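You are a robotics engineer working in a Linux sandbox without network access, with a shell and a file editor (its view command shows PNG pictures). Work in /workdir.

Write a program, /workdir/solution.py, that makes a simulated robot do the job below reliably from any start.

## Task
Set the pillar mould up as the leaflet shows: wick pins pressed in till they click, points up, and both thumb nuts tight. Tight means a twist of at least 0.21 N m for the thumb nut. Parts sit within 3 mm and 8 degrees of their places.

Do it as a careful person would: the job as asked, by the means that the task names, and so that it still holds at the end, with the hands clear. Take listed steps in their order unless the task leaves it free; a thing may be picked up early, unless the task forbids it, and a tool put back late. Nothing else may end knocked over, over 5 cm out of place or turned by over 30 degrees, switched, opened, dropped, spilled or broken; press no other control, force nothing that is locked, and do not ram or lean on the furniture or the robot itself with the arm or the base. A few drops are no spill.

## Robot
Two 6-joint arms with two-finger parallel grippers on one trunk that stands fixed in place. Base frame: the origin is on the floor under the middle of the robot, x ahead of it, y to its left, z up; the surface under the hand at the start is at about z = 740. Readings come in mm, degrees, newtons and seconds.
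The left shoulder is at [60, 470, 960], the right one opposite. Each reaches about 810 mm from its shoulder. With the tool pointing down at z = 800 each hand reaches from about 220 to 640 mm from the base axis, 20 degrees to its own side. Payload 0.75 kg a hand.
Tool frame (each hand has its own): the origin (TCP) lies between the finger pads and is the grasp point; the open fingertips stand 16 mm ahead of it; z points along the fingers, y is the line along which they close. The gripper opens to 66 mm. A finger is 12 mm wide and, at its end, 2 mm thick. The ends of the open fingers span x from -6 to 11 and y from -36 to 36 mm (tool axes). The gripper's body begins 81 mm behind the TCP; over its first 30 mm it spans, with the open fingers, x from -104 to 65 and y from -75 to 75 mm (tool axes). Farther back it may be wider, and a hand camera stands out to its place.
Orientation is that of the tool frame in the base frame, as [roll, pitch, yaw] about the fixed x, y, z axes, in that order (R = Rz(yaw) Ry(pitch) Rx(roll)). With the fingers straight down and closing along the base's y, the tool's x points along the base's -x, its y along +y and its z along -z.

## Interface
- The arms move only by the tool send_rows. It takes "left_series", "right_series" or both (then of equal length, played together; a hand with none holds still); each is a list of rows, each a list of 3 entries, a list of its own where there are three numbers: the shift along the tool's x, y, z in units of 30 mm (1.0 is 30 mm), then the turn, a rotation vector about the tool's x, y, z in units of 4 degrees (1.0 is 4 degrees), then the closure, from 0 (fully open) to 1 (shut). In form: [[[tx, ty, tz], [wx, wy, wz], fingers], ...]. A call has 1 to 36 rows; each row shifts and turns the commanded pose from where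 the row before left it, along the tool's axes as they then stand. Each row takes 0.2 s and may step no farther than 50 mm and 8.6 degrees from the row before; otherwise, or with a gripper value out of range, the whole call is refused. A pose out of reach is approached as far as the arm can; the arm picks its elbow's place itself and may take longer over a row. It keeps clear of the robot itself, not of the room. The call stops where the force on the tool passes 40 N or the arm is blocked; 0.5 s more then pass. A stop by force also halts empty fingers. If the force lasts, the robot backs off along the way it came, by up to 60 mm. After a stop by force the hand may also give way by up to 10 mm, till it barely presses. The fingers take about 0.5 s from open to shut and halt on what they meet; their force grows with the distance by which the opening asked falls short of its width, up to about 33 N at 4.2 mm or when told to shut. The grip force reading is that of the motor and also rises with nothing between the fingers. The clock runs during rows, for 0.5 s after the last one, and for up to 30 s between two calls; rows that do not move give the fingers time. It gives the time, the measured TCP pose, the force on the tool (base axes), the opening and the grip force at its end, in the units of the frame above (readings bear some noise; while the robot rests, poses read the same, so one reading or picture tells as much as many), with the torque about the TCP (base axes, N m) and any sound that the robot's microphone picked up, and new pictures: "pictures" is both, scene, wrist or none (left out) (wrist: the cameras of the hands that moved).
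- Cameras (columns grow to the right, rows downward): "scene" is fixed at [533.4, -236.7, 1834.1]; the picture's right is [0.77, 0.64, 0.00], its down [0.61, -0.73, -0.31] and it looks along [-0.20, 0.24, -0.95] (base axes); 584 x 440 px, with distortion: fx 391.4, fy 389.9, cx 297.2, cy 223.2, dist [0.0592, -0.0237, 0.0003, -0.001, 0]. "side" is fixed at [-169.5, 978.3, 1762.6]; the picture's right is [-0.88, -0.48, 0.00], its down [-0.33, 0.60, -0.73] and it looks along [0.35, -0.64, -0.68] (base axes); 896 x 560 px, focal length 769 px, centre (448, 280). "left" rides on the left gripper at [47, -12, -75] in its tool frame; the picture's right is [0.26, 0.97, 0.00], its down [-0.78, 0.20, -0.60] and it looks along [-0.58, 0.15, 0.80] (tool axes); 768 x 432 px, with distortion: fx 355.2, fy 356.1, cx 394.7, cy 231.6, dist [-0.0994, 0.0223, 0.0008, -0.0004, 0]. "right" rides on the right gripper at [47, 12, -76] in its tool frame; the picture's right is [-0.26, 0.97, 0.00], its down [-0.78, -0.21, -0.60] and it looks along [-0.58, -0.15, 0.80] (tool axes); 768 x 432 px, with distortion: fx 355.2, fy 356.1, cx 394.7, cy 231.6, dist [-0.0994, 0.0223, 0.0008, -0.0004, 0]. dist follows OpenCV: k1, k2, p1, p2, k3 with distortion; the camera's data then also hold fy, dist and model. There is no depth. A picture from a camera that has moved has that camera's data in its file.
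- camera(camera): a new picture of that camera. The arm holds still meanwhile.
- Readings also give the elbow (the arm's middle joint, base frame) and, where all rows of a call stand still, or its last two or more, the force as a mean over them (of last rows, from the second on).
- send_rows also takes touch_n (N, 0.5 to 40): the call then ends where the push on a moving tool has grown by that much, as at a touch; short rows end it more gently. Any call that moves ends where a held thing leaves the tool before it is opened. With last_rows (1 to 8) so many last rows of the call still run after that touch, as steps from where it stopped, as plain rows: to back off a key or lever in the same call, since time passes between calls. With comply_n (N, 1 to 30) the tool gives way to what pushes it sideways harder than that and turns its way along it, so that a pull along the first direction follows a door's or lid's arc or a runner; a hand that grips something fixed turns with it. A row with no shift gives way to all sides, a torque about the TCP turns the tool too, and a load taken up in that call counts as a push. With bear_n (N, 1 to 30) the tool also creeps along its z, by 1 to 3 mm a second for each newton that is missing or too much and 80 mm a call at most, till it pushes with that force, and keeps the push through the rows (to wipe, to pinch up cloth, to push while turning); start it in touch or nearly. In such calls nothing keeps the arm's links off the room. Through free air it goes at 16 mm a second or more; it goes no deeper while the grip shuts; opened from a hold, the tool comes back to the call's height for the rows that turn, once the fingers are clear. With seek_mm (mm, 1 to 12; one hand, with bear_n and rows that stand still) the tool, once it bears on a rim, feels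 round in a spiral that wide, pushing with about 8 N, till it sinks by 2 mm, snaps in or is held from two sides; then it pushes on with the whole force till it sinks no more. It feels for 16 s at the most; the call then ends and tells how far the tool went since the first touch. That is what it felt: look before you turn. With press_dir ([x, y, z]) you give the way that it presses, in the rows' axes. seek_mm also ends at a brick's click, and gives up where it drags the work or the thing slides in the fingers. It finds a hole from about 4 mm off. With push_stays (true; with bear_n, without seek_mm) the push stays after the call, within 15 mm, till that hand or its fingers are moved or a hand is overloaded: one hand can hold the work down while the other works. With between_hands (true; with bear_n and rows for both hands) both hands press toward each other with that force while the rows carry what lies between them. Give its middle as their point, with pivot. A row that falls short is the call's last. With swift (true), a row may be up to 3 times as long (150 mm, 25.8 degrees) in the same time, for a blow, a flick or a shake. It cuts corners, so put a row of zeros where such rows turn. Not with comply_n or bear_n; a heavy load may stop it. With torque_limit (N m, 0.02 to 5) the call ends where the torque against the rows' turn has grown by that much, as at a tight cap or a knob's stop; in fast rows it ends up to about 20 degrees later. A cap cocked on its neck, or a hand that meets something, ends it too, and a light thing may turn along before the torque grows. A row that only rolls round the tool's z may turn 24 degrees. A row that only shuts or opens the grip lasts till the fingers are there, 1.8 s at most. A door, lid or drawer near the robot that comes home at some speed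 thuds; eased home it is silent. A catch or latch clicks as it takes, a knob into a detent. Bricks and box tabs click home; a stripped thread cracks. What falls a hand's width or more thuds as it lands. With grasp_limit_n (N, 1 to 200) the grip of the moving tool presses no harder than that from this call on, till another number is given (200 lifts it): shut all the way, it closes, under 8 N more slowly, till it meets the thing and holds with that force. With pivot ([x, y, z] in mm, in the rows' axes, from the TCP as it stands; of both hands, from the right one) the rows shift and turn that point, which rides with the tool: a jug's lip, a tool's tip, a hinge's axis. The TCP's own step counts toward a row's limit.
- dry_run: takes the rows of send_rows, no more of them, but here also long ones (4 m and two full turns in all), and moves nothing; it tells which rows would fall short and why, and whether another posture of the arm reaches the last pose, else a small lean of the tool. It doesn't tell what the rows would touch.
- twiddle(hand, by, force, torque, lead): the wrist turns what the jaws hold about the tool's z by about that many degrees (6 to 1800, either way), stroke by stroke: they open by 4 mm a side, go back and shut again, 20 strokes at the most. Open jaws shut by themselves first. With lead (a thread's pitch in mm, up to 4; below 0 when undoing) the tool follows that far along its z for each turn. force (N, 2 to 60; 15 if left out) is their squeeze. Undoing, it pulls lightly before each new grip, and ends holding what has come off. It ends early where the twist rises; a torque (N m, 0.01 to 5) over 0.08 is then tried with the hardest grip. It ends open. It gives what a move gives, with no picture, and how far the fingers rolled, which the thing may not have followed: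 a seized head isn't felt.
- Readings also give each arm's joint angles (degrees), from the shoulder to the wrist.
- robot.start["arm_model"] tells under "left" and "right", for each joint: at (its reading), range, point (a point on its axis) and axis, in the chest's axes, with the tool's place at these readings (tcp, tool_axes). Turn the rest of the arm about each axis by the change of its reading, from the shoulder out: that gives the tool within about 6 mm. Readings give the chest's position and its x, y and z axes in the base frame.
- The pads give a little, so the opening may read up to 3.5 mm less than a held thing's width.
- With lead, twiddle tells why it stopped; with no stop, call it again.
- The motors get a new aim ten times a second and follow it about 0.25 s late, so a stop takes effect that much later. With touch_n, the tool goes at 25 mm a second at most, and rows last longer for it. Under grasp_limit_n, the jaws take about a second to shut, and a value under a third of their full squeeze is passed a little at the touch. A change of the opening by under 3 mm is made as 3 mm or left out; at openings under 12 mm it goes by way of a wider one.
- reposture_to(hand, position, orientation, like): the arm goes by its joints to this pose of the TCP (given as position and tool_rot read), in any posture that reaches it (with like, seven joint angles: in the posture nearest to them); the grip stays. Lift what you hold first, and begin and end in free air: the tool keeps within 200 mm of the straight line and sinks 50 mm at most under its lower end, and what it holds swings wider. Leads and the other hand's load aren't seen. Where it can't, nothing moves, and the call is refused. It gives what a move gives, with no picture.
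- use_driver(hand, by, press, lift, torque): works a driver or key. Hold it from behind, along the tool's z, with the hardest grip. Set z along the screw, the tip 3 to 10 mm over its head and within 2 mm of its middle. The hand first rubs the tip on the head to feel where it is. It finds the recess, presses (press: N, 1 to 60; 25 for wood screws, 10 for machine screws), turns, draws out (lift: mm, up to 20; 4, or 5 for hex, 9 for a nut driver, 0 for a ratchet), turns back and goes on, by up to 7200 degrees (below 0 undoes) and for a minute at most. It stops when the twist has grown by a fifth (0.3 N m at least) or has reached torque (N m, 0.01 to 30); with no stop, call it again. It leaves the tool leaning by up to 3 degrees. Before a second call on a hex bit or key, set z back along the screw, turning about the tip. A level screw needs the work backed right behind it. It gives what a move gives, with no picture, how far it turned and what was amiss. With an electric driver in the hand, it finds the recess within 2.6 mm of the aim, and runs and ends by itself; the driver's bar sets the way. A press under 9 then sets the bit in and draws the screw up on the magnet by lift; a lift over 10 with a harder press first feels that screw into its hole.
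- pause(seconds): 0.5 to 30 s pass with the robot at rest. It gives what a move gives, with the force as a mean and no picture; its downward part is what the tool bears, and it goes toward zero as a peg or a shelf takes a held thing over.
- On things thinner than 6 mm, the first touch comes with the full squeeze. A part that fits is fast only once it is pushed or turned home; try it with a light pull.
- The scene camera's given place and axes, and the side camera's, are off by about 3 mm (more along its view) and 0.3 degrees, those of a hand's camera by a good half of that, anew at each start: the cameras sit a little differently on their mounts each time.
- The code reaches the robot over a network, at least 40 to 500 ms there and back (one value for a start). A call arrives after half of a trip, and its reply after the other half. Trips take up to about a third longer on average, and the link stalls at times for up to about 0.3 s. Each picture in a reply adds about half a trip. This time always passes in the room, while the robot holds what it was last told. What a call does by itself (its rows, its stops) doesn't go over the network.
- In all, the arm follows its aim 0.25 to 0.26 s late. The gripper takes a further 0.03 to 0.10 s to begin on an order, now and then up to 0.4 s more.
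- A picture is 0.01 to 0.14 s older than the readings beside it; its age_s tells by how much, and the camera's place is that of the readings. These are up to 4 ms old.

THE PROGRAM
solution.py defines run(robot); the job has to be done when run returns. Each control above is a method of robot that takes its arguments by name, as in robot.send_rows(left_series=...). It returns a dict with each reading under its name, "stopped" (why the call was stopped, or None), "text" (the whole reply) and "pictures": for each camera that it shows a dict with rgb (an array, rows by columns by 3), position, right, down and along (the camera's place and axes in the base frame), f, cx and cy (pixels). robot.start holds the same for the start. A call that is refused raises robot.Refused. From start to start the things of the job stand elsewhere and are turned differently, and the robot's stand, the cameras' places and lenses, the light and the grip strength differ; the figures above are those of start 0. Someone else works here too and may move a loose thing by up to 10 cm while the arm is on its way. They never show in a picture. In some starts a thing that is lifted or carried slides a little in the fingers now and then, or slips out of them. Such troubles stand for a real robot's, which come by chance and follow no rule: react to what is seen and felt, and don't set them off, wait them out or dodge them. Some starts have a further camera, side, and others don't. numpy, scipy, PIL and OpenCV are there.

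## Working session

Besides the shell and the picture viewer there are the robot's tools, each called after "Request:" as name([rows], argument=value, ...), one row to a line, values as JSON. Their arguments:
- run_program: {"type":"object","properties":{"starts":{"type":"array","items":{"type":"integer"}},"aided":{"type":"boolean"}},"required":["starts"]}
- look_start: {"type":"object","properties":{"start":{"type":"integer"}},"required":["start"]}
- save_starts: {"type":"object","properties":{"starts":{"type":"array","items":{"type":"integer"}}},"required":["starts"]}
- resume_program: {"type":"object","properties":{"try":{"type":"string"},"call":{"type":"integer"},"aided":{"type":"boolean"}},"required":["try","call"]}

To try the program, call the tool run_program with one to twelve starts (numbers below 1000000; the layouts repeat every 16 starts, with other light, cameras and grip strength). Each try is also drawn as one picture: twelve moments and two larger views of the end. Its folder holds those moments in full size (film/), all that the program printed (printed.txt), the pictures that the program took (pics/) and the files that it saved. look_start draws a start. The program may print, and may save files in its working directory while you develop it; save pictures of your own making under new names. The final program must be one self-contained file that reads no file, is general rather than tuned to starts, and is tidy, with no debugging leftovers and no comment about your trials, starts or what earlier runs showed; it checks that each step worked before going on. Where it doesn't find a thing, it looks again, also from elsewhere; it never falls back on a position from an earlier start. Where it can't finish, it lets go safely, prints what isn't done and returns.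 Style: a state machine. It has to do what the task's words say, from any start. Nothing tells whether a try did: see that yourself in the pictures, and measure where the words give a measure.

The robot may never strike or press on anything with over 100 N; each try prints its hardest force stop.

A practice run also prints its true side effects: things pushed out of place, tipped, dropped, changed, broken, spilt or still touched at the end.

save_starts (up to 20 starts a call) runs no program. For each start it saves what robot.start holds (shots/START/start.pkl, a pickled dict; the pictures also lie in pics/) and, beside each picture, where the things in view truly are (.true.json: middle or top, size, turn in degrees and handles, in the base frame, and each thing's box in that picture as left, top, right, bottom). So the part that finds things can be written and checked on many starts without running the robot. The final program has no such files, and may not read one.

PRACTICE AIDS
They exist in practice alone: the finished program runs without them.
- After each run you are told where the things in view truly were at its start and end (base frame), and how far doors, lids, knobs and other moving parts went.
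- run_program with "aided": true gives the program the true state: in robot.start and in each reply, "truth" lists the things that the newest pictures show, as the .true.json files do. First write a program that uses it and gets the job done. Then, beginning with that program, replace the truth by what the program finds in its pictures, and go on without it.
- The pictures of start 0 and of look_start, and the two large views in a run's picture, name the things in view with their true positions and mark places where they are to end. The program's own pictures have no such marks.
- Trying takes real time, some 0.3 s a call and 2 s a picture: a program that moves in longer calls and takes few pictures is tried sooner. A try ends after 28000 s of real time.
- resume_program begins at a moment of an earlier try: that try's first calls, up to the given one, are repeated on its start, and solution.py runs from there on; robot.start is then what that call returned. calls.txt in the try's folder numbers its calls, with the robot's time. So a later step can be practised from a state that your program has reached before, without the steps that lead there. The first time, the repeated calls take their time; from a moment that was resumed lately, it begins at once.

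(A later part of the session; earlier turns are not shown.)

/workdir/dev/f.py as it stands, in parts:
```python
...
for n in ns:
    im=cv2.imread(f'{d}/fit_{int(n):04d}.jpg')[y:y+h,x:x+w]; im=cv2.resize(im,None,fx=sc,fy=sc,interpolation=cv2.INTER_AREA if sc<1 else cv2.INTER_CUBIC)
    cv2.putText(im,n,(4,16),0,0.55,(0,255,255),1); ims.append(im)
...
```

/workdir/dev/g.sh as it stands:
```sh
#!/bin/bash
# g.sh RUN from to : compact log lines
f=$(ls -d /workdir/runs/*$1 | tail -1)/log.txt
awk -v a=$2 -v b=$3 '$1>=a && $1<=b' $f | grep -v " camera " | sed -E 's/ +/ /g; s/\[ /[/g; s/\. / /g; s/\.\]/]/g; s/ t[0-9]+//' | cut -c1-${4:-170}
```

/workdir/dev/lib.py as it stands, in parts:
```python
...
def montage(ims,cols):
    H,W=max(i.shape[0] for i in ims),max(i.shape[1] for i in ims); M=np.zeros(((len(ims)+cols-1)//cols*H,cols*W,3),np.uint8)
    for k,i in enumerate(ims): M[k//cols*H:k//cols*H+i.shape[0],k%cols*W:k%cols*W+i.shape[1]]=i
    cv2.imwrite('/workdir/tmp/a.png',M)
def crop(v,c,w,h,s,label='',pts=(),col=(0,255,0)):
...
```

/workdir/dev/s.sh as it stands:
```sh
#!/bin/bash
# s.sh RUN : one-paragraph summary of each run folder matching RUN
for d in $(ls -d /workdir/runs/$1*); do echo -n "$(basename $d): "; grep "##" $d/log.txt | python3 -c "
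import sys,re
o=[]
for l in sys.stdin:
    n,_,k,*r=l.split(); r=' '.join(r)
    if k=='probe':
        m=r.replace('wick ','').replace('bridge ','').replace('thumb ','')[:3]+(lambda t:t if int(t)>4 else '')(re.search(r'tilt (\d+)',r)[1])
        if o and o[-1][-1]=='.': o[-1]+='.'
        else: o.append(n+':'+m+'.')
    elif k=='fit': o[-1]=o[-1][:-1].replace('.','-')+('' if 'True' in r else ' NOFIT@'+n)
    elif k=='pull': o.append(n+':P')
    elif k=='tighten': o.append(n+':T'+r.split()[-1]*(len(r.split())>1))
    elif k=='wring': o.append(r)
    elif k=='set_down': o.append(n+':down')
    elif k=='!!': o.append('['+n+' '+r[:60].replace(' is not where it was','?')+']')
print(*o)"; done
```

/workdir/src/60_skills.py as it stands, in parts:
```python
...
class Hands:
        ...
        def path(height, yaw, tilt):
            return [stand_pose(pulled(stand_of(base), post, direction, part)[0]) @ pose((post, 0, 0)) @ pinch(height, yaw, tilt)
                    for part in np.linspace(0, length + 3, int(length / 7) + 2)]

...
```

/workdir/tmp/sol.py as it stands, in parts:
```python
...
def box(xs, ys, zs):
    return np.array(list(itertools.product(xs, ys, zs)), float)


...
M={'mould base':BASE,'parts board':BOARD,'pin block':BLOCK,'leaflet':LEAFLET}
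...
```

Request:
run_program(starts=[32,35,36,39,43,44,46,47])

```text
start 32: the program ran to its end; ended at 1647 s after 908 calls; force stops 1, the hardest at 40 N; side effects: none; picture: runs/030_start32/film.png
truly, at the start (base frame, mm): mould base middle [379.0, 114.0, 809.0], turned 172.0 degrees; square mould tube middle [425.0, 449.0, 782.0], turned -119.0 degrees; round mould tube middle [298.0, 496.0, 782.0], turned -5.0 degrees; hexagonal mould tube middle [295.0, 298.0, 782.0], turned -42.0 degrees; bridge bar middle [421.0, -274.0, 771.0], turned -112.0 degrees; washer middle [372.0, -168.0, 764.0], turned -112.0 degrees; washer middle [352.0, -218.0, 764.0], turned -112.0 degrees; wick pin middle [509.0, 378.0, 803.0], turned -93.0 degrees; wick pin middle [507.0, 328.0, 803.0], turned -93.0 degrees; wick pin middle [504.0, 278.0, 803.0], turned -93.0 degrees; thumb nut middle [332.0, -268.0, 770.0], turned -112.0 degrees; thumb nut middle [312.0, -318.0, 770.0], turned -112.0 degrees; pin block middle [508.0, 329.0, 757.0], turned -93.0 degrees; parts board middle [379.0, -258.0, 753.0], turned -112.0 degrees; leaflet middle [657.0, 67.0, 873.0], turned -91.0 degrees
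truly, at the end (base frame, mm): mould base middle [337.0, -23.0, 809.0], turned -125.0 degrees; square mould tube middle [379.0, 36.0, 800.0], turned -35.0 degrees; round mould tube middle [337.0, -23.0, 800.0], turned 9.0 degrees; hexagonal mould tube middle [295.0, -81.0, 800.0], turned -5.0 degrees; bridge bar middle [337.0, -23.0, 848.0], turned -125.0 degrees; washer middle [266.0, -123.0, 855.0], turned -115.0 degrees; washer middle [408.0, 77.0, 855.0], turned 164.0 degrees; wick pin middle [295.0, -82.0, 813.0], turned 159.0 degrees; wick pin middle [337.0, -23.0, 813.0], turned 1.0 degrees; wick pin middle [378.0, 36.0, 814.0], turned 16.0 degrees; thumb nut middle [266.0, -122.0, 865.0], turned -99.0 degrees; thumb nut middle [407.0, 77.0, 867.0], turned -58.0 degrees; parts board middle [378.0, -258.0, 753.0], turned -112.0 degrees; pin block middle [504.0, 329.0, 757.0], turned -93.0 degrees
set_down: the right arm was stopped
The mould is set up.

start 35: the program ran to its end; ended at 1200 s after 633 calls; force stops 0; side effects: none; picture: runs/030_start35/film.png
truly, at the start (base frame, mm): mould base middle [503.0, 67.0, 809.0], turned 24.0 degrees; square mould tube middle [401.0, 316.0, 782.0], turned -86.0 degrees; round mould tube middle [394.0, 245.0, 782.0], turned 160.0 degrees; hexagonal mould tube middle [621.0, 403.0, 782.0], turned 159.0 degrees; bridge bar middle [469.0, -293.0, 771.0], turned -109.0 degrees; washer middle [414.0, -189.0, 764.0], turned -109.0 degrees; washer middle [397.0, -241.0, 764.0], turned -109.0 degrees; wick pin middle [508.0, 403.0, 803.0], turned -78.0 degrees; wick pin middle [519.0, 355.0, 803.0], turned -78.0 degrees; wick pin middle [529.0, 306.0, 803.0], turned -78.0 degrees;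 thumb nut middle [380.0, -292.0, 770.0], turned -109.0 degrees; thumb nut middle [362.0, -343.0, 770.0], turned -109.0 degrees; pin block middle [520.0, 356.0, 757.0], turned -78.0 degrees; parts board middle [426.0, -279.0, 753.0], turned -109.0 degrees
truly, at the end (base frame, mm): mould base middle [367.0, 19.0, 809.0], turned 101.0 degrees; square mould tube middle [380.0, -51.0, 800.0], turned -79.0 degrees; round mould tube middle [367.0, 20.0, 800.0], turned 155.0 degrees; hexagonal mould tube middle [353.0, 90.0, 800.0], turned 101.0 degrees; bridge bar middle [367.0, 19.0, 848.0], turned -79.0 degrees; washer middle [389.0, -101.0, 855.0], turned -80.0 degrees; washer middle [345.0, 139.0, 855.0], turned -95.0 degrees; wick pin middle [354.0, 90.0, 813.0], turned 40.0 degrees; wick pin middle [367.0, 19.0, 813.0], turned -76.0 degrees; wick pin middle [380.0, -52.0, 813.0], turned -108.0 degrees; thumb nut middle [380.0, -290.0, 770.0], turned -93.0 degrees; thumb nut middle [362.0, -343.0, 770.0], turned -109.0 degrees; parts board middle [426.0, -279.0, 753.0], turned -109.0 degrees; pin block middle [517.0, 355.0, 757.0], turned -78.0 degrees
fit: the base is not where it was
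fit: the base is not where it was
fit: the base is not where it was
fit: the base is not where it was
fit: the base is not where it was
fit: the base is not where it was
fit: the base is not where it was
search: the base was not found
give_up: the thumb nut is not where it was
Not done: thumb nut, thumb nut, tightening, tightening

start 36: the program ran to its end; ended at 1071 s after 547 calls; force stops 0; side effects: none; picture: runs/030_start36/film.png
truly, at the start (base frame, mm): mould base middle [534.0, 126.0, 809.0], turned 141.0 degrees; square mould tube middle [798.0, 329.0, 782.0], turned 111.0 degrees; round mould tube middle [465.0, 388.0, 782.0], turned -55.0 degrees; hexagonal mould tube middle [567.0, 301.0, 782.0], turned -104.0 degrees; bridge bar middle [544.0, -231.0, 771.0], turned -110.0 degrees; washer middle [493.0, -126.0, 764.0], turned -110.0 degrees; washer middle [474.0, -177.0, 764.0], turned -110.0 degrees; wick pin middle [615.0, 511.0, 803.0], turned -99.0 degrees; wick pin middle [606.0, 461.0, 803.0], turned -99.0 degrees; wick pin middle [598.0, 412.0, 803.0], turned -99.0 degrees; thumb nut middle [455.0, -227.0, 770.0], turned -110.0 degrees; thumb nut middle [436.0, -278.0, 770.0], turned -110.0 degrees; parts board middle [502.0, -216.0, 753.0], turned -110.0 degrees; pin block middle [608.0, 462.0, 757.0], turned -99.0 degrees
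truly, at the end (base frame, mm): mould base middle [394.0, 41.0, 809.0], turned 91.0 degrees; square mould tube middle [396.0, -31.0, 800.0], turned -89.0 degrees; round mould tube middle [395.0, 41.0, 800.0], turned -107.0 degrees; hexagonal mould tube middle [393.0, 113.0, 800.0], turned -149.0 degrees; bridge bar middle [394.0, 41.0, 848.0], turned -89.0 degrees; washer middle [492.0, -126.0, 764.0], turned 160.0 degrees; washer middle [474.0, -177.0, 764.0], turned -110.0 degrees; wick pin middle [393.0, 113.0, 813.0], turned -11.0 degrees; wick pin middle [394.0, 41.0, 813.0], turned 164.0 degrees; wick pin middle [396.0, -31.0, 813.0], turned -111.0 degrees; thumb nut middle [455.0, -227.0, 770.0], turned -110.0 degrees; thumb nut middle [436.0, -278.0, 770.0], turned -110.0 degrees
search: the square tube was not found
fit: the base is not where it was
fit: the base is not where it was
fit: the base is not where it was
fit: the base is not where it was
fit: the base is not where it was
fit: the base is not where it was
fit: the base is not where it was
give_up: the washer is not where it was
Not done: washer, washer, thumb nut, thumb nut, tightening, tightening

start 39: the program ran to its end; ended at 945 s after 477 calls; force stops 0; side effects: none; picture: runs/030_start39/film.png
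truly, at the start (base frame, mm): mould base middle [363.0, -176.0, 809.0], turned -12.0 degrees; square mould tube middle [275.0, -4.0, 782.0], turned 62.0 degrees; round mould tube middle [249.0, 365.0, 782.0], turned -74.0 degrees; hexagonal mould tube middle [467.0, -5.0, 782.0], turned -89.0 degrees; bridge bar middle [395.0, -424.0, 771.0], turned -75.0 degrees; washer middle [293.0, -367.0, 764.0], turned -75.0 degrees; washer middle [306.0, -420.0, 764.0], turned -75.0 degrees; wick pin middle [392.0, 224.0, 803.0], turned -109.0 degrees; wick pin middle [375.0, 177.0, 803.0], turned -109.0 degrees; wick pin middle [359.0, 130.0, 803.0], turned -109.0 degrees; thumb nut middle [320.0, -472.0, 770.0], turned -75.0 degrees; thumb nut middle [334.0, -524.0, 770.0], turned -75.0 degrees; pin block middle [377.0, 177.0, 757.0], turned -109.0 degrees; parts board middle [352.0, -436.0, 753.0], turned -75.0 degrees; leaflet middle [702.0, -117.0, 873.0], turned -105.0 degrees
truly, at the end (base frame, mm): mould base middle [258.0, -106.0, 809.0], turned -95.0 degrees; square mould tube middle [265.0, -33.0, 800.0], turned -95.0 degrees; round mould tube middle [258.0, -106.0, 800.0], turned -145.0 degrees; hexagonal mould tube middle [252.0, -177.0, 800.0], turned -155.0 degrees; bridge bar middle [258.0, -106.0, 848.0], turned 85.0 degrees; washer middle [269.0, 16.0, 855.0], turned -35.0 degrees; washer middle [308.0, -420.0, 764.0], turned -16.0 degrees; wick pin middle [252.0, -178.0, 813.0], turned -152.0 degrees; wick pin middle [258.0, -106.0, 813.0], turned -118.0 degrees; wick pin middle [264.0, -34.0, 813.0], turned 67.0 degrees; thumb nut middle [320.0, -472.0, 770.0], turned -75.0 degrees; thumb nut middle [334.0, -524.0, 770.0], turned -75.0 degrees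; parts board middle [352.0, -436.0, 753.0], turned -75.0 degrees; pin block middle [377.0, 177.0, 757.0], turned -110.0 degrees
search: the square tube was not found
fit: the base is not where it was
fit: the base is not where it was
fit: the base is not where it was
fit: the base is not where it was
fit: the base is not where it was
fit: the base is not where it was
fit: the base is not where it was
give_up: the washer is not where it was
Not done: washer, thumb nut, thumb nut, tightening, tightening

start 43: the program ran to its end; ended at 1254 s after 764 calls; force stops 0; side effects: none; picture: runs/030_start43/film.png
truly, at the start (base frame, mm): mould base middle [401.0, -17.0, 809.0], turned -127.0 degrees; square mould tube middle [355.0, 177.0, 782.0], turned -87.0 degrees; round mould tube middle [392.0, 380.0, 782.0], turned 70.0 degrees; hexagonal mould tube middle [523.0, 413.0, 782.0], turned -117.0 degrees; bridge bar middle [450.0, -363.0, 771.0], turned -78.0 degrees; washer middle [350.0, -301.0, 764.0], turned -78.0 degrees; washer middle [361.0, -354.0, 764.0], turned -78.0 degrees; wick pin middle [610.0, 284.0, 803.0], turned -102.0 degrees; wick pin middle [600.0, 235.0, 803.0], turned -102.0 degrees; wick pin middle [589.0, 186.0, 803.0], turned -102.0 degrees; thumb nut middle [372.0, -407.0, 770.0], turned -78.0 degrees; thumb nut middle [383.0, -460.0, 770.0], turned -78.0 degrees; leaflet middle [660.0, -171.0, 873.0], turned -85.0 degrees; parts board middle [406.0, -372.0, 753.0], turned -78.0 degrees; pin block middle [601.0, 236.0, 757.0], turned -102.0 degrees
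truly, at the end (base frame, mm): mould base middle [373.0, -69.0, 809.0], turned -66.0 degrees; square mould tube middle [343.0, -3.0, 800.0], turned -156.0 degrees; round mould tube middle [373.0, -69.0, 800.0], turned 42.0 degrees; hexagonal mould tube middle [402.0, -134.0, 800.0], turned -126.0 degrees; bridge bar middle [373.0, -69.0, 848.0], turned -66.0 degrees; washer middle [423.0, -181.0, 855.0], turned -81.0 degrees; washer middle [323.0, 42.0, 855.0], turned -66.0 degrees; wick pin middle [373.0, -69.0, 813.0], turned -153.0 degrees; wick pin middle [343.0, -3.0, 813.0], turned 71.0 degrees; wick pin middle [403.0, -135.0, 813.0], turned -66.0 degrees; thumb nut middle [423.0, -180.0, 873.0], turned -110.0 degrees; thumb nut middle [323.0, 42.0, 865.0], turned -10.0 degrees; parts board middle [407.0, -372.0, 753.0], turned -79.0 degrees
tighten: the base is not where it was
tighten: the base is not where it was
tighten: the base is not where it was
tighten: the base is not where it was
tighten: the base is not where it was
tighten: the base is not where it was
tighten: the base is not where it was
search: the base was not found
Not done: tightening

start 44: the program ran to its end; ended at 1224 s after 700 calls; force stops 0; side effects: none; picture: runs/030_start44/film.png
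truly, at the start (base frame, mm): mould base middle [538.0, -116.0, 809.0], turned 166.0 degrees; square mould tube middle [582.0, 411.0, 782.0], turned 101.0 degrees; round mould tube middle [428.0, 70.0, 782.0], turned 8.0 degrees; hexagonal mould tube middle [375.0, 229.0, 782.0], turned 5.0 degrees; bridge bar middle [591.0, -403.0, 771.0], turned -82.0 degrees; washer middle [496.0, -334.0, 764.0], turned -82.0 degrees; washer middle [503.0, -387.0, 764.0], turned -82.0 degrees; wick pin middle [479.0, 295.0, 803.0], turned -53.0 degrees; wick pin middle [509.0, 255.0, 803.0], turned -53.0 degrees; wick pin middle [539.0, 215.0, 803.0], turned -53.0 degrees; thumb nut middle [511.0, -441.0, 770.0], turned -82.0 degrees; thumb nut middle [518.0, -494.0, 770.0], turned -82.0 degrees; pin block middle [510.0, 257.0, 757.0], turned -53.0 degrees; parts board middle [547.0, -409.0, 753.0], turned -82.0 degrees
truly, at the end (base frame, mm): mould base middle [432.0, -41.0, 809.0], turned 100.0 degrees; square mould tube middle [445.0, -111.0, 800.0], turned 10.0 degrees; round mould tube middle [432.0, -41.0, 800.0], turned -17.0 degrees; hexagonal mould tube middle [419.0, 30.0, 800.0], turned -20.0 degrees; bridge bar middle [432.0, -41.0, 848.0], turned 100.0 degrees; washer middle [454.0, -161.0, 855.0], turned -74.0 degrees; washer middle [410.0, 79.0, 855.0], turned 90.0 degrees; wick pin middle [419.0, 30.0, 813.0], turned 56.0 degrees; wick pin middle [432.0, -41.0, 813.0], turned -79.0 degrees; wick pin middle [445.0, -112.0, 813.0], turned -101.0 degrees; thumb nut middle [454.0, -161.0, 866.0], turned -27.0 degrees; thumb nut middle [410.0, 79.0, 865.0], turned -55.0 degrees; parts board middle [547.0, -409.0, 753.0], turned -82.0 degrees
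The mould is set up.

start 46: the program ran to its end; ended at 1188 s after 715 calls; force stops 0; side effects: none; picture: runs/030_start46/film.png
truly, at the start (base frame, mm): mould base middle [314.0, -169.0, 809.0], turned 97.0 degrees; square mould tube middle [434.0, 11.0, 782.0], turned -178.0 degrees; round mould tube middle [563.0, 76.0, 782.0], turned -54.0 degrees; hexagonal mould tube middle [288.0, 329.0, 782.0], turned -97.0 degrees; bridge bar middle [552.0, -330.0, 771.0], turned -99.0 degrees; washer middle [481.0, -236.0, 764.0], turned -99.0 degrees; washer middle [473.0, -290.0, 764.0], turned -99.0 degrees; wick pin middle [537.0, 304.0, 803.0], turned -86.0 degrees; wick pin middle [540.0, 254.0, 803.0], turned -86.0 degrees; wick pin middle [543.0, 204.0, 803.0], turned -86.0 degrees; thumb nut middle [464.0, -343.0, 770.0], turned -99.0 degrees; thumb nut middle [456.0, -396.0, 770.0], turned -99.0 degrees; parts board middle [508.0, -323.0, 753.0], turned -99.0 degrees; leaflet middle [746.0, -153.0, 873.0], turned -94.0 degrees
truly, at the end (base frame, mm): mould base middle [322.0, -128.0, 809.0], turned 95.0 degrees; square mould tube middle [329.0, -200.0, 800.0], turned -175.0 degrees; round mould tube middle [323.0, -128.0, 800.0], turned -105.0 degrees; hexagonal mould tube middle [316.0, -57.0, 800.0], turned -145.0 degrees; bridge bar middle [323.0, -128.0, 848.0], turned -85.0 degrees; washer middle [333.0, -250.0, 855.0], turned -85.0 degrees; washer middle [312.0, -7.0, 855.0], turned -82.0 degrees; wick pin middle [316.0, -57.0, 813.0], turned 37.0 degrees; wick pin middle [322.0, -128.0, 813.0], turned -86.0 degrees; wick pin middle [329.0, -200.0, 815.0], turned -95.0 degrees; thumb nut middle [333.0, -250.0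, 865.0], turned -132.0 degrees; thumb nut middle [312.0, -7.0, 867.0], turned 119.0 degrees; pin block middle [541.0, 254.0, 757.0], turned -86.0 degrees; parts board middle [508.0, -323.0, 753.0], turned -99.0 degrees
tighten: the base is not where it was
tighten: the base is not where it was
tighten: the base is not where it was
tighten: the fingers missed the thumb nut
tighten: the base is not where it was
tighten: the base is not where it was
recover: no clear way for the left arm
recover: no clear way for the left arm
Not done: tightening
finish: no clear way for the left arm

start 47: the program ran to its end; ended at 818 s after 502 calls; force stops 0; side effects: none; picture: runs/030_start47/film.png
truly, at the start (base frame, mm): mould base middle [353.0, 91.0, 809.0], turned -74.0 degrees; square mould tube middle [554.0, 524.0, 782.0], turned 88.0 degrees; round mould tube middle [686.0, 318.0, 782.0], turned -11.0 degrees; hexagonal mould tube middle [560.0, 175.0, 782.0], turned 160.0 degrees; bridge bar middle [542.0, -216.0, 771.0], turned -103.0 degrees; washer middle [478.0, -118.0, 764.0], turned -103.0 degrees; washer middle [465.0, -171.0, 764.0], turned -103.0 degrees; wick pin middle [470.0, 428.0, 803.0], turned -107.0 degrees; wick pin middle [455.0, 380.0, 803.0], turned -107.0 degrees; wick pin middle [440.0, 332.0, 803.0], turned -107.0 degrees; thumb nut middle [453.0, -223.0, 770.0], turned -103.0 degrees; thumb nut middle [440.0, -276.0, 770.0], turned -103.0 degrees; pin block middle [457.0, 380.0, 757.0], turned -107.0 degrees; parts board middle [498.0, -206.0, 753.0], turned -103.0 degrees; leaflet middle [747.0, -9.0, 873.0], turned -80.0 degrees
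truly, at the end (base frame, mm): mould base middle [318.0, -109.0, 809.0], turned -97.0 degrees; square mould tube middle [328.0, -38.0, 800.0], turned -7.0 degrees; round mould tube middle [318.0, -109.0, 800.0], turned -70.0 degrees; hexagonal mould tube middle [310.0, -180.0, 800.0], turned 23.0 degrees; bridge bar middle [318.0, -109.0, 848.0], turned -97.0 degrees; washer middle [333.0, 11.0, 855.0], turned -82.0 degrees; washer middle [465.0, -171.0, 764.0], turned -118.0 degrees; wick pin middle [310.0, -181.0, 813.0], turned 159.0 degrees; wick pin middle [318.0, -109.0, 813.0], turned 133.0 degrees; wick pin middle [327.0, -38.0, 813.0], turned 58.0 degrees; thumb nut middle [453.0, -223.0, 770.0], turned -103.0 degrees; thumb nut middle [440.0, -276.0, 770.0], turned -103.0 degrees; pin block middle [455.0, 379.0, 757.0], turned -107.0 degrees
fit: the base is not where it was
fit: the base is not where it was
fit: the base is not where it was
fit: the base is not where it was
fit: the base is not where it was
fit: the base is not where it was
fit: the base is not where it was
fit: the base is not where it was
give_up: the washer is not where it was
Not done: washer, thumb nut, thumb nut, tightening, tightening
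```

```bash
cd /workdir; bash dev/s.sh 030
```

```text
030_start32: 88:pin- 127:pin 159:pin 189:squ 223:rou 249:hex 279:P 300:P 332:bar-------- NOFIT@427 [440 set_down: the right arm was stopped] 463:down 493:bar-------- NOFIT@593 603:down 632:bar- 681:was 709:was26- 752:nut 778:nut25 0.38 841:T 0.40 906:T [906 The mould is set up.]
030_start35: 82:P 103:P 133:pin 167:pin 196:pin 230:squ- 273:rou 305:hex 335:P 358:P 385:bar5-- [421 fit: the base?] [433 fit: the base?] [445 fit: the base?] [457 fit: the base?] 475:was 508:was31-- [555 fit: the base?] [568 fit: the base?] 600:nut. [604 fit: the base?] [619 search: the base was not found] [631 give_up: the thumb nut?] [631 Not done: thumb nut, thumb nut, tightening, tightening]
030_start36: [64 search: the square tube was not found] 99:P 122:P 149:pin 180:pin 211:pin 241:rou 266:hex 292:down 318:squ 345:P 376:bar14---- [457 fit: the base?] [469 fit: the base?] [483 fit: the base?] [495 fit: the base?] [509 fit: the base?] [521 fit: the base?] [533 fit: the base?] [545 give_up: the washer?] [545 Not done: washer, washer, thumb nut, thumb nut, tightening, ]
030_start39: [61 search: the square tube was not found] 98:down 123:P 146:P 168:pin 197:pin 228:pin9 253:squ 279:rou 305:hex15 335:P 361:bar 396:was [415 fit: the base?] [423 fit: the base?] [431 fit: the base?] [439 fit: the base?] [447 fit: the base?] [455 fit: the base?] [463 fit: the base?] [475 give_up: the washer?] [475 Not done: washer, thumb nut, thumb nut, tightening, tighteni]
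030_start43: 88:P 113:pin 144:pin 176:pin10 205:squ 230:rou 262:hex 294:P 319:P 343:bar-------- 462:was 504:was5-- 555:nut- 595:nut6- 0.41 679:T [686 tighten: the base?] [696 tighten: the base?] [706 tighten: the base?] [716 tighten: the base?] [726 tighten: the base?] [736 tighten: the base?] [746 tighten: the base?] [760 search: the base was not found] [760 Not done: tightening]
030_start44: 77:down 99:down 121:P 140:P 161:P 188:pin 218:pin 246:pin 274:squ 303:rou 331:hex 359:P 383:bar5---- 457:was 487:was25--- 537:nut 566:nut25 0.46 628:T 0.39 698:T [698 The mould is set up.]
030_start46: 78:P 97:P 123:pin 151:pin 188:pin 220:hex 249:squ5 281:down 306:rou 337:P 360:bar 385:was- 421:was--- 491:nut 517:nut-- 0.40 607:T [611 tighten: the base?] [621 tighten: the base?] [631 tighten: the base?] 0.12 [690 tighten: the fingers missed the thumb nut] [700 tighten: the base?] [712 tighten: the base?] [715 recover: no clear way for the left arm] [715 recover: no clear way for the left arm] [715 Not done: tightening] [715 finish: no clear way for the left arm]
030_start47: 80:P 108:pin 141:pin 171:pin 208:squ 235:hex 265:down 289:rou 320:P 345:bar 382:was-- [432 fit: the base?] [440 fit: the base?] [448 fit: the base?] [456 fit: the base?] [464 fit: the base?] [472 fit: the base?] [480 fit: the base?] [488 fit: the base?] [500 give_up: the washer?] [500 Not done: washer, thumb nut, thumb nut, tightening, tighteni]
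```

```bash
cd /workdir && cat > dev/mm.py <<'EOF'
# mm.py cols scale box run:n run:n ... : crops of fit overlays from several runs
import sys,cv2,glob,os,numpy as np
cols,sc,box,*ns=sys.argv[1:]; cols=int(cols); sc=float(sc); x,y,w,h=map(int,box.split(',')) if ',' in box else (0,0,1536,864); ims=[]
if os.path.exists('/workdir/tmp/a.png'): os.remove('/workdir/tmp/a.png')
for s in ns:
    if ':' in s: run,n=s.split(':')
    else: n=s
    d=sorted(glob.glob(f'/workdir/runs/*_start{run}'))[-1] if '_' not in run else glob.glob(f'/workdir/runs/{run}*')[0]
    im=cv2.imread(f'{d}/fit_{int(n):04d}.jpg')[y:y+h,x:x+w]; im=cv2.resize(im,None,fx=sc,fy=sc,interpolation=cv2.INTER_AREA if sc<1 else cv2.INTER_CUBIC)
    cv2.putText(im,run+':'+n,(4,16),0,0.55,(0,255,255),1); ims.append(im)
H,W=ims[0].shape[:2]; M=np.zeros(((len(ims)+cols-1)//cols*H,cols*W,3),np.uint8)
for k,i in enumerate(ims): M[k//cols*H:k//cols*H+H,k%cols*W:k%cols*W+W]=i
cv2.imwrite('/workdir/tmp/a.png',M)
EOF
python3 dev/mm.py 2 0.5 all 35:421 36:457 39:415 43:686 46:611 47:432; for a in "35 421" "36 457" "39 415" "43 686" "46 611" "47 432"; do set -- $a; bash dev/g.sh 030_start$1 $2 $2; done
```

```text
421 fit bridge bar 1.00 12 d [0 -0.6 -0 0 -0 0.1]
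421 fit bridge bar 1.00 12 d [0 -0.6 -0 0 -0 0.1]
421 fit base 1.00 16 d [0.6 -0.4 0 0 0 0 ]
421 ## !! fit: the base is not where it was
457 fit bridge bar 1.00 18 d [0.2 0.2 -0.1 -0 0 -0.2]
457 fit bridge bar 0.94 15 d [0 0.2 0 -0 0 -0.2]
457 fit base 1.00 20 d [0.2 -0.3 0 0 0 0 ]
457 ## !! fit: the base is not where it was
415 fit bridge bar 1.00 14 d [-0 -0.4 0 0 -0 -0 ]
415 fit bridge bar 0.94 15 d [-0 -0.4 0 0 -0 -0 ]
415 fit base 1.00 20 d [-0.5 0.8 0 -0 -0 0 ]
415 ## !! fit: the base is not where it was
686 fit bridge bar 0.93 25 d [0.4 -1.2 0.2 -0 -0 0.9]
686 fit bridge bar 0.90 19 d [0 -0.1 0 0 0 0 ]
686 fit base 0.00 0 d [0 0 0 -0 -0 0]
686 ## !! tighten: the base is not where it was
611 fit bridge bar 0.96 23 d [-0 -0.1 0 0 -0 -0 ]
611 fit bridge bar 0.96 24 d [-0 -0.4 0 0 -0 -0.3]
611 fit base 0.00 0 d [0 0 0 0 -0 0]
611 ## !! tighten: the base is not where it was
432 fit bridge bar 1.00 12 d [-0 -0.2 -0 0 0 -0.1]
432 fit bridge bar 1.00 12 d [-0 -0.2 -0 0 0 -0.1]
432 fit base 0.94 16 d [0.5 -0.2 -0 0 0 -0 ]
432 ## !! fit: the base is not where it was
```

View /workdir/tmp/a.png

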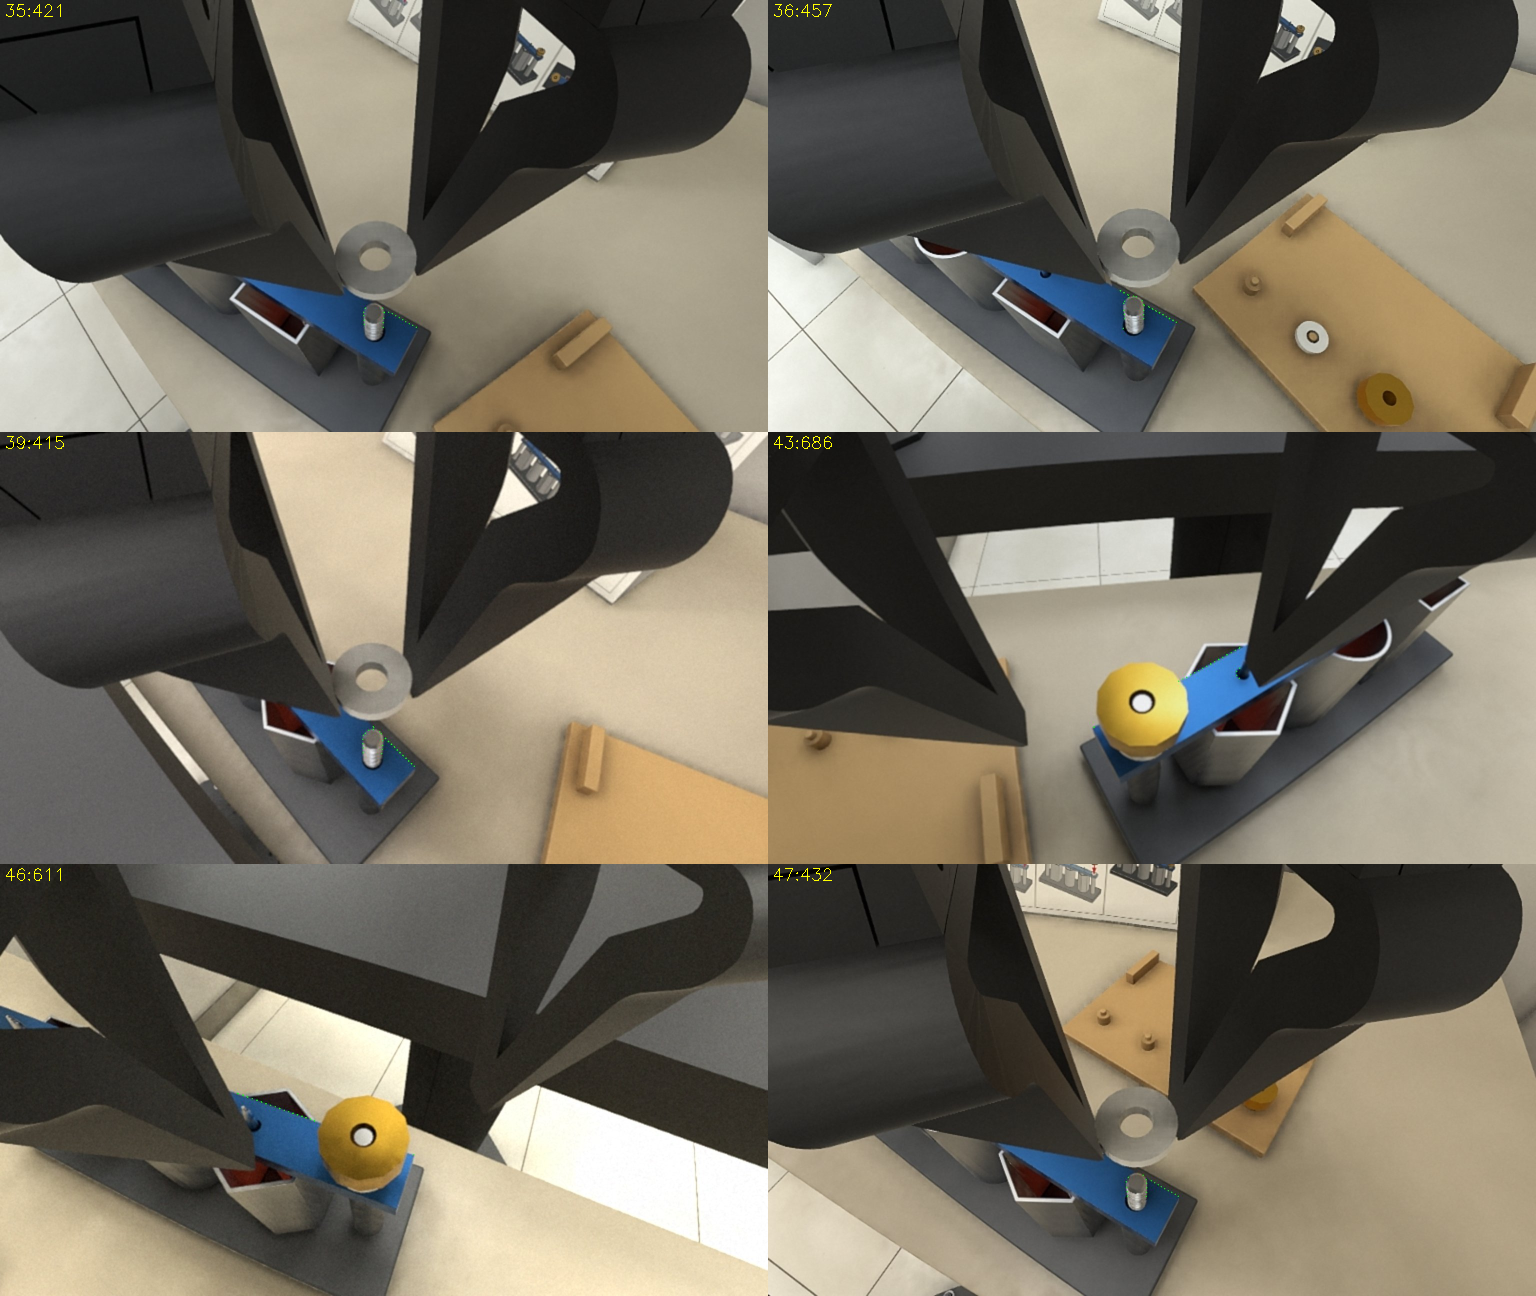

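```bash
cd /workdir && bash dev/g.sh 030_start32 300 372 | grep -v nudge; ls runs/030_start35 | grep fit_0[45] | tr '\n' ' '
```

```text
300 fit base 0.96 75 d [0.7 -2.1 0.1 0.1 -0 -0.9]
300 ## pull True [330.58 -21.98 740.11] -125.0 []
300 ## choose PICK right bridge bar tilt 0 0.0
301 grip<pick<pick r [232.1 -480.6 1058 ] F [4 0 0] T 0.0 w 66.0 0 
302 travel<park<travel l [273 420.7 1053.6] F [10 -2 3] T -0.01 w 66.0 0 
303 travel<park<travel l [236.1 465 1059.9] F [9 -2 5] T 0.01 w 66.0 0 
304 travel<travel<pick r [421.9 -270.4 899.3] F [-12 -8 0] T 0.01 w 66.0 0 
305 travel<travel<pick r [425.5 -273.7 819.4] F [4 1 4] T -0.04 w 66.0 0 
306 fit bridge bar 1.00 246 d [4.2 -0.6 3.6 0 0.1 -0 ]
307 glide<pick<pick r [423.1 -273.2 805.6] F [2 2 5] T 0.03 w 44.0 0 
308 fit bridge bar 0.92 144 d [1.4 -0.2 1.4 0 0.3 0.1]
309 glide<pick<pick r [422.8 -270.1 778.2] F [2 0 6] T 0.08 w 44.0 0 
312 grip<pick<pick r [425.3 -270.9 773.9] F [-1 1 3] T -0.02 w 21.8 26 
313 glide<pick<pick r [424.9 -271.8 795.5] F [-2 -1 -10] T 0.03 w 21.8 26 
314 travel<travel<hover r [380.3 -84.5 910 ] F [-12 -17 -4] T 0.03 w 21.8 25 
315 travel<travel<hover r [338.6 -24.7 909.2] F [-11 -20 -5] T 0.11 w 21.8 26 
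317 fit base 1.00 36 d [0 -0.1 0 0 0 0.3]
317 hold bridge bar 0.90 133 slid [1.4 -0.3 -1.4] [-0 0.1 -0.1]
318 glide<probe<fit r [336.3 -23.7 890.9] F [3 5 4] T -0.02 w 21.8 25 
329 swing<probe<fit r [337.8 -22.4 888.9] F [0 0 2] T 0.02 w 21.8 26 
331 swing<probe<fit r [336.9 -23.8 883.5] F [-1 -3 7] T -0.05 w 21.8 25 
332 swing<probe<fit r [337 -23.7 883.5] F [-8 -13 6] T 0.0 w 21.8 26 
332 ## probe bridge bar tilt 0 [-0.41 0.12 0.53]
333 glide<fit<fit r [336.6 -23.6 904.1] F [-2 -1 -10] T -0.02 w 21.8 26 
334 travel<travel<hover r [336.6 -23.3 907.1] F [0 1 -9] T 0.08 w 21.8 26 
335 fit base 1.00 35 d [0 -0.1 0 0 0 0.1]
335 hold bridge bar 0.89 126 slid [0 -0 0.1] [-0 -0.1 -0 ]
336 glide<probe<fit r [336.9 -22.6 894.4] F [4 6 3] T -0.08 w 21.8 25 
337 swing<probe<fit r [336.8 -23 890.1] F [-4 -6 -1] T 0.05 w 21.8 26 
338 swing<probe<fit r [336.4 -23.8 883.7] F [-3 -7 -0] T 0.01 w 21.8 26 
339 swing<probe<fit r [336.5 -23.8 883.6] F [-8 -14 2] T 0.0 w 21.8 26 
339 ## probe bridge bar tilt 0 [-0.63 0.24 0.57]
340 glide<fit<fit r [335.9 -23.7 906.2] F [-1 -1 -11] T 0.01 w 21.8 26 
341 travel<travel<hover r [337 -23.7 908.4] F [-11 -17 -6] T 0.03 w 21.8 25 
342 fit base 1.00 35 d [-0 -0 0 0 -0 -0]
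342 hold bridge bar 0.95 148 slid [1.4 0.1 -0.3] [0 -0.3 -0.1]
343 glide<probe<fit r [338.3 -22.4 894 ] F [2 5 4] T 0.02 w 21.8 26 
348 swing<probe<fit r [337.9 -23.8 889 ] F [-4 -7 1] T 0.01 w 21.8 25 
351 swing<probe<fit r [337.5 -23.9 883.7] F [-3 -5 2] T -0.03 w 21.8 26 
352 swing<probe<fit r [337.6 -24 883.7] F [-0 0 10] T 0.01 w 21.8 25 
352 ## probe bridge bar tilt 0 [-0.24 0.79 1.02]
353 glide<fit<fit r [337 -24 906.9] F [-0 -0 -9] T 0.03 w 21.8 25 
354 travel<travel<hover r [337.6 -22.8 909.3] F [-12 -19 -4] T 0.09 w 21.8 25 
355 fit base 1.00 36 d [-0 0.1 -0 -0 0 0 ]
355 hold bridge bar 0.96 148 slid [0.2 0.1 -0.2] [0 -0.3 0 ]
356 glide<probe<fit r [337.6 -21.2 893.3] F [2 3 5] T -0.04 w 21.8 25 
357 swing<probe<fit r [337.2 -21.9 886.9] F [-3 -7 1] T 0.02 w 21.8 26 
358 swing<probe<fit r [336.7 -22.1 883.6] F [-7 -16 1] T 0.01 w 21.8 26 
359 swing<probe<fit r [336.8 -22 883.6] F [-11 -19 4] T 0.04 w 21.8 26 
359 ## probe bridge bar tilt 0 [-0.54 0.02 1.22]
360 glide<fit<fit r [336.7 -21.2 906.2] F [-1 -1 -10] T -0.02 w 21.8 25 
361 travel<travel<hover r [338.6 -21.9 909.8] F [-11 -18 -5] T -0.03 w 21.8 26 
363 fit base 1.00 35 d [0 -0.2 0 0 0 0 ]
363 hold bridge bar 0.97 150 slid [0.1 0.1 -0.2] [0 -0 0]
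364 glide<probe<fit r [338.9 -21.6 890.2] F [3 5 5] T -0.02 w 21.8 26 
370 swing<probe<fit r [339.6 -22.6 886.6] F [-10 -16 -3] T -0.01 w 21.8 26 
fit_0404.jpg fit_0411.jpg fit_0413.jpg fit_0421.jpg fit_0428.jpg fit_0433.jpg fit_0440.jpg fit_0445.jpg fit_0452.jpg fit_0457.jpg fit_0464.jpg fit_0469.jpg fit_0477.jpg fit_0484.jpg fit_0486.jpg fit_0495.jpg fit_0511.jpg fit_0524.jpg fit_0537.jpg fit_0544.jpg fit_0546.jpg fit_0555.jpg fit_0562.jpg fit_0568.jpg fit_0575.jpg fit_0581.jpg fit_0583.jpg 
```

```bash
cd /workdir && python3 dev/mm.py 2 0.5 all 32:308 317 35:428 495 43:335 36:366 2>&1 | tail -1; ls runs/030_start43 | grep fit_03| tr '\n' ' ';  ls runs/030_start36 | grep fit_03| tr '\n' ' '
```

```text
TypeError: 'NoneType' object is not subscriptable
fit_0300.jpg fit_0319.jpg fit_0325.jpg fit_0327.jpg fit_0334.jpg fit_0346.jpg fit_0359.jpg fit_0376.jpg fit_0384.jpg fit_0393.jpg fit_0310.jpg fit_0312.jpg fit_0320.jpg fit_0329.jpg fit_0345.jpg fit_0349.jpg fit_0351.jpg fit_0359.jpg fit_0379.jpg fit_0391.jpg 
```

```bash
cd /workdir && python3 dev/mm.py 2 0.5 all 32:308 317 35:428 495 43:334 36:359 2>&1 | tail -1
```

```text
(no output)
```

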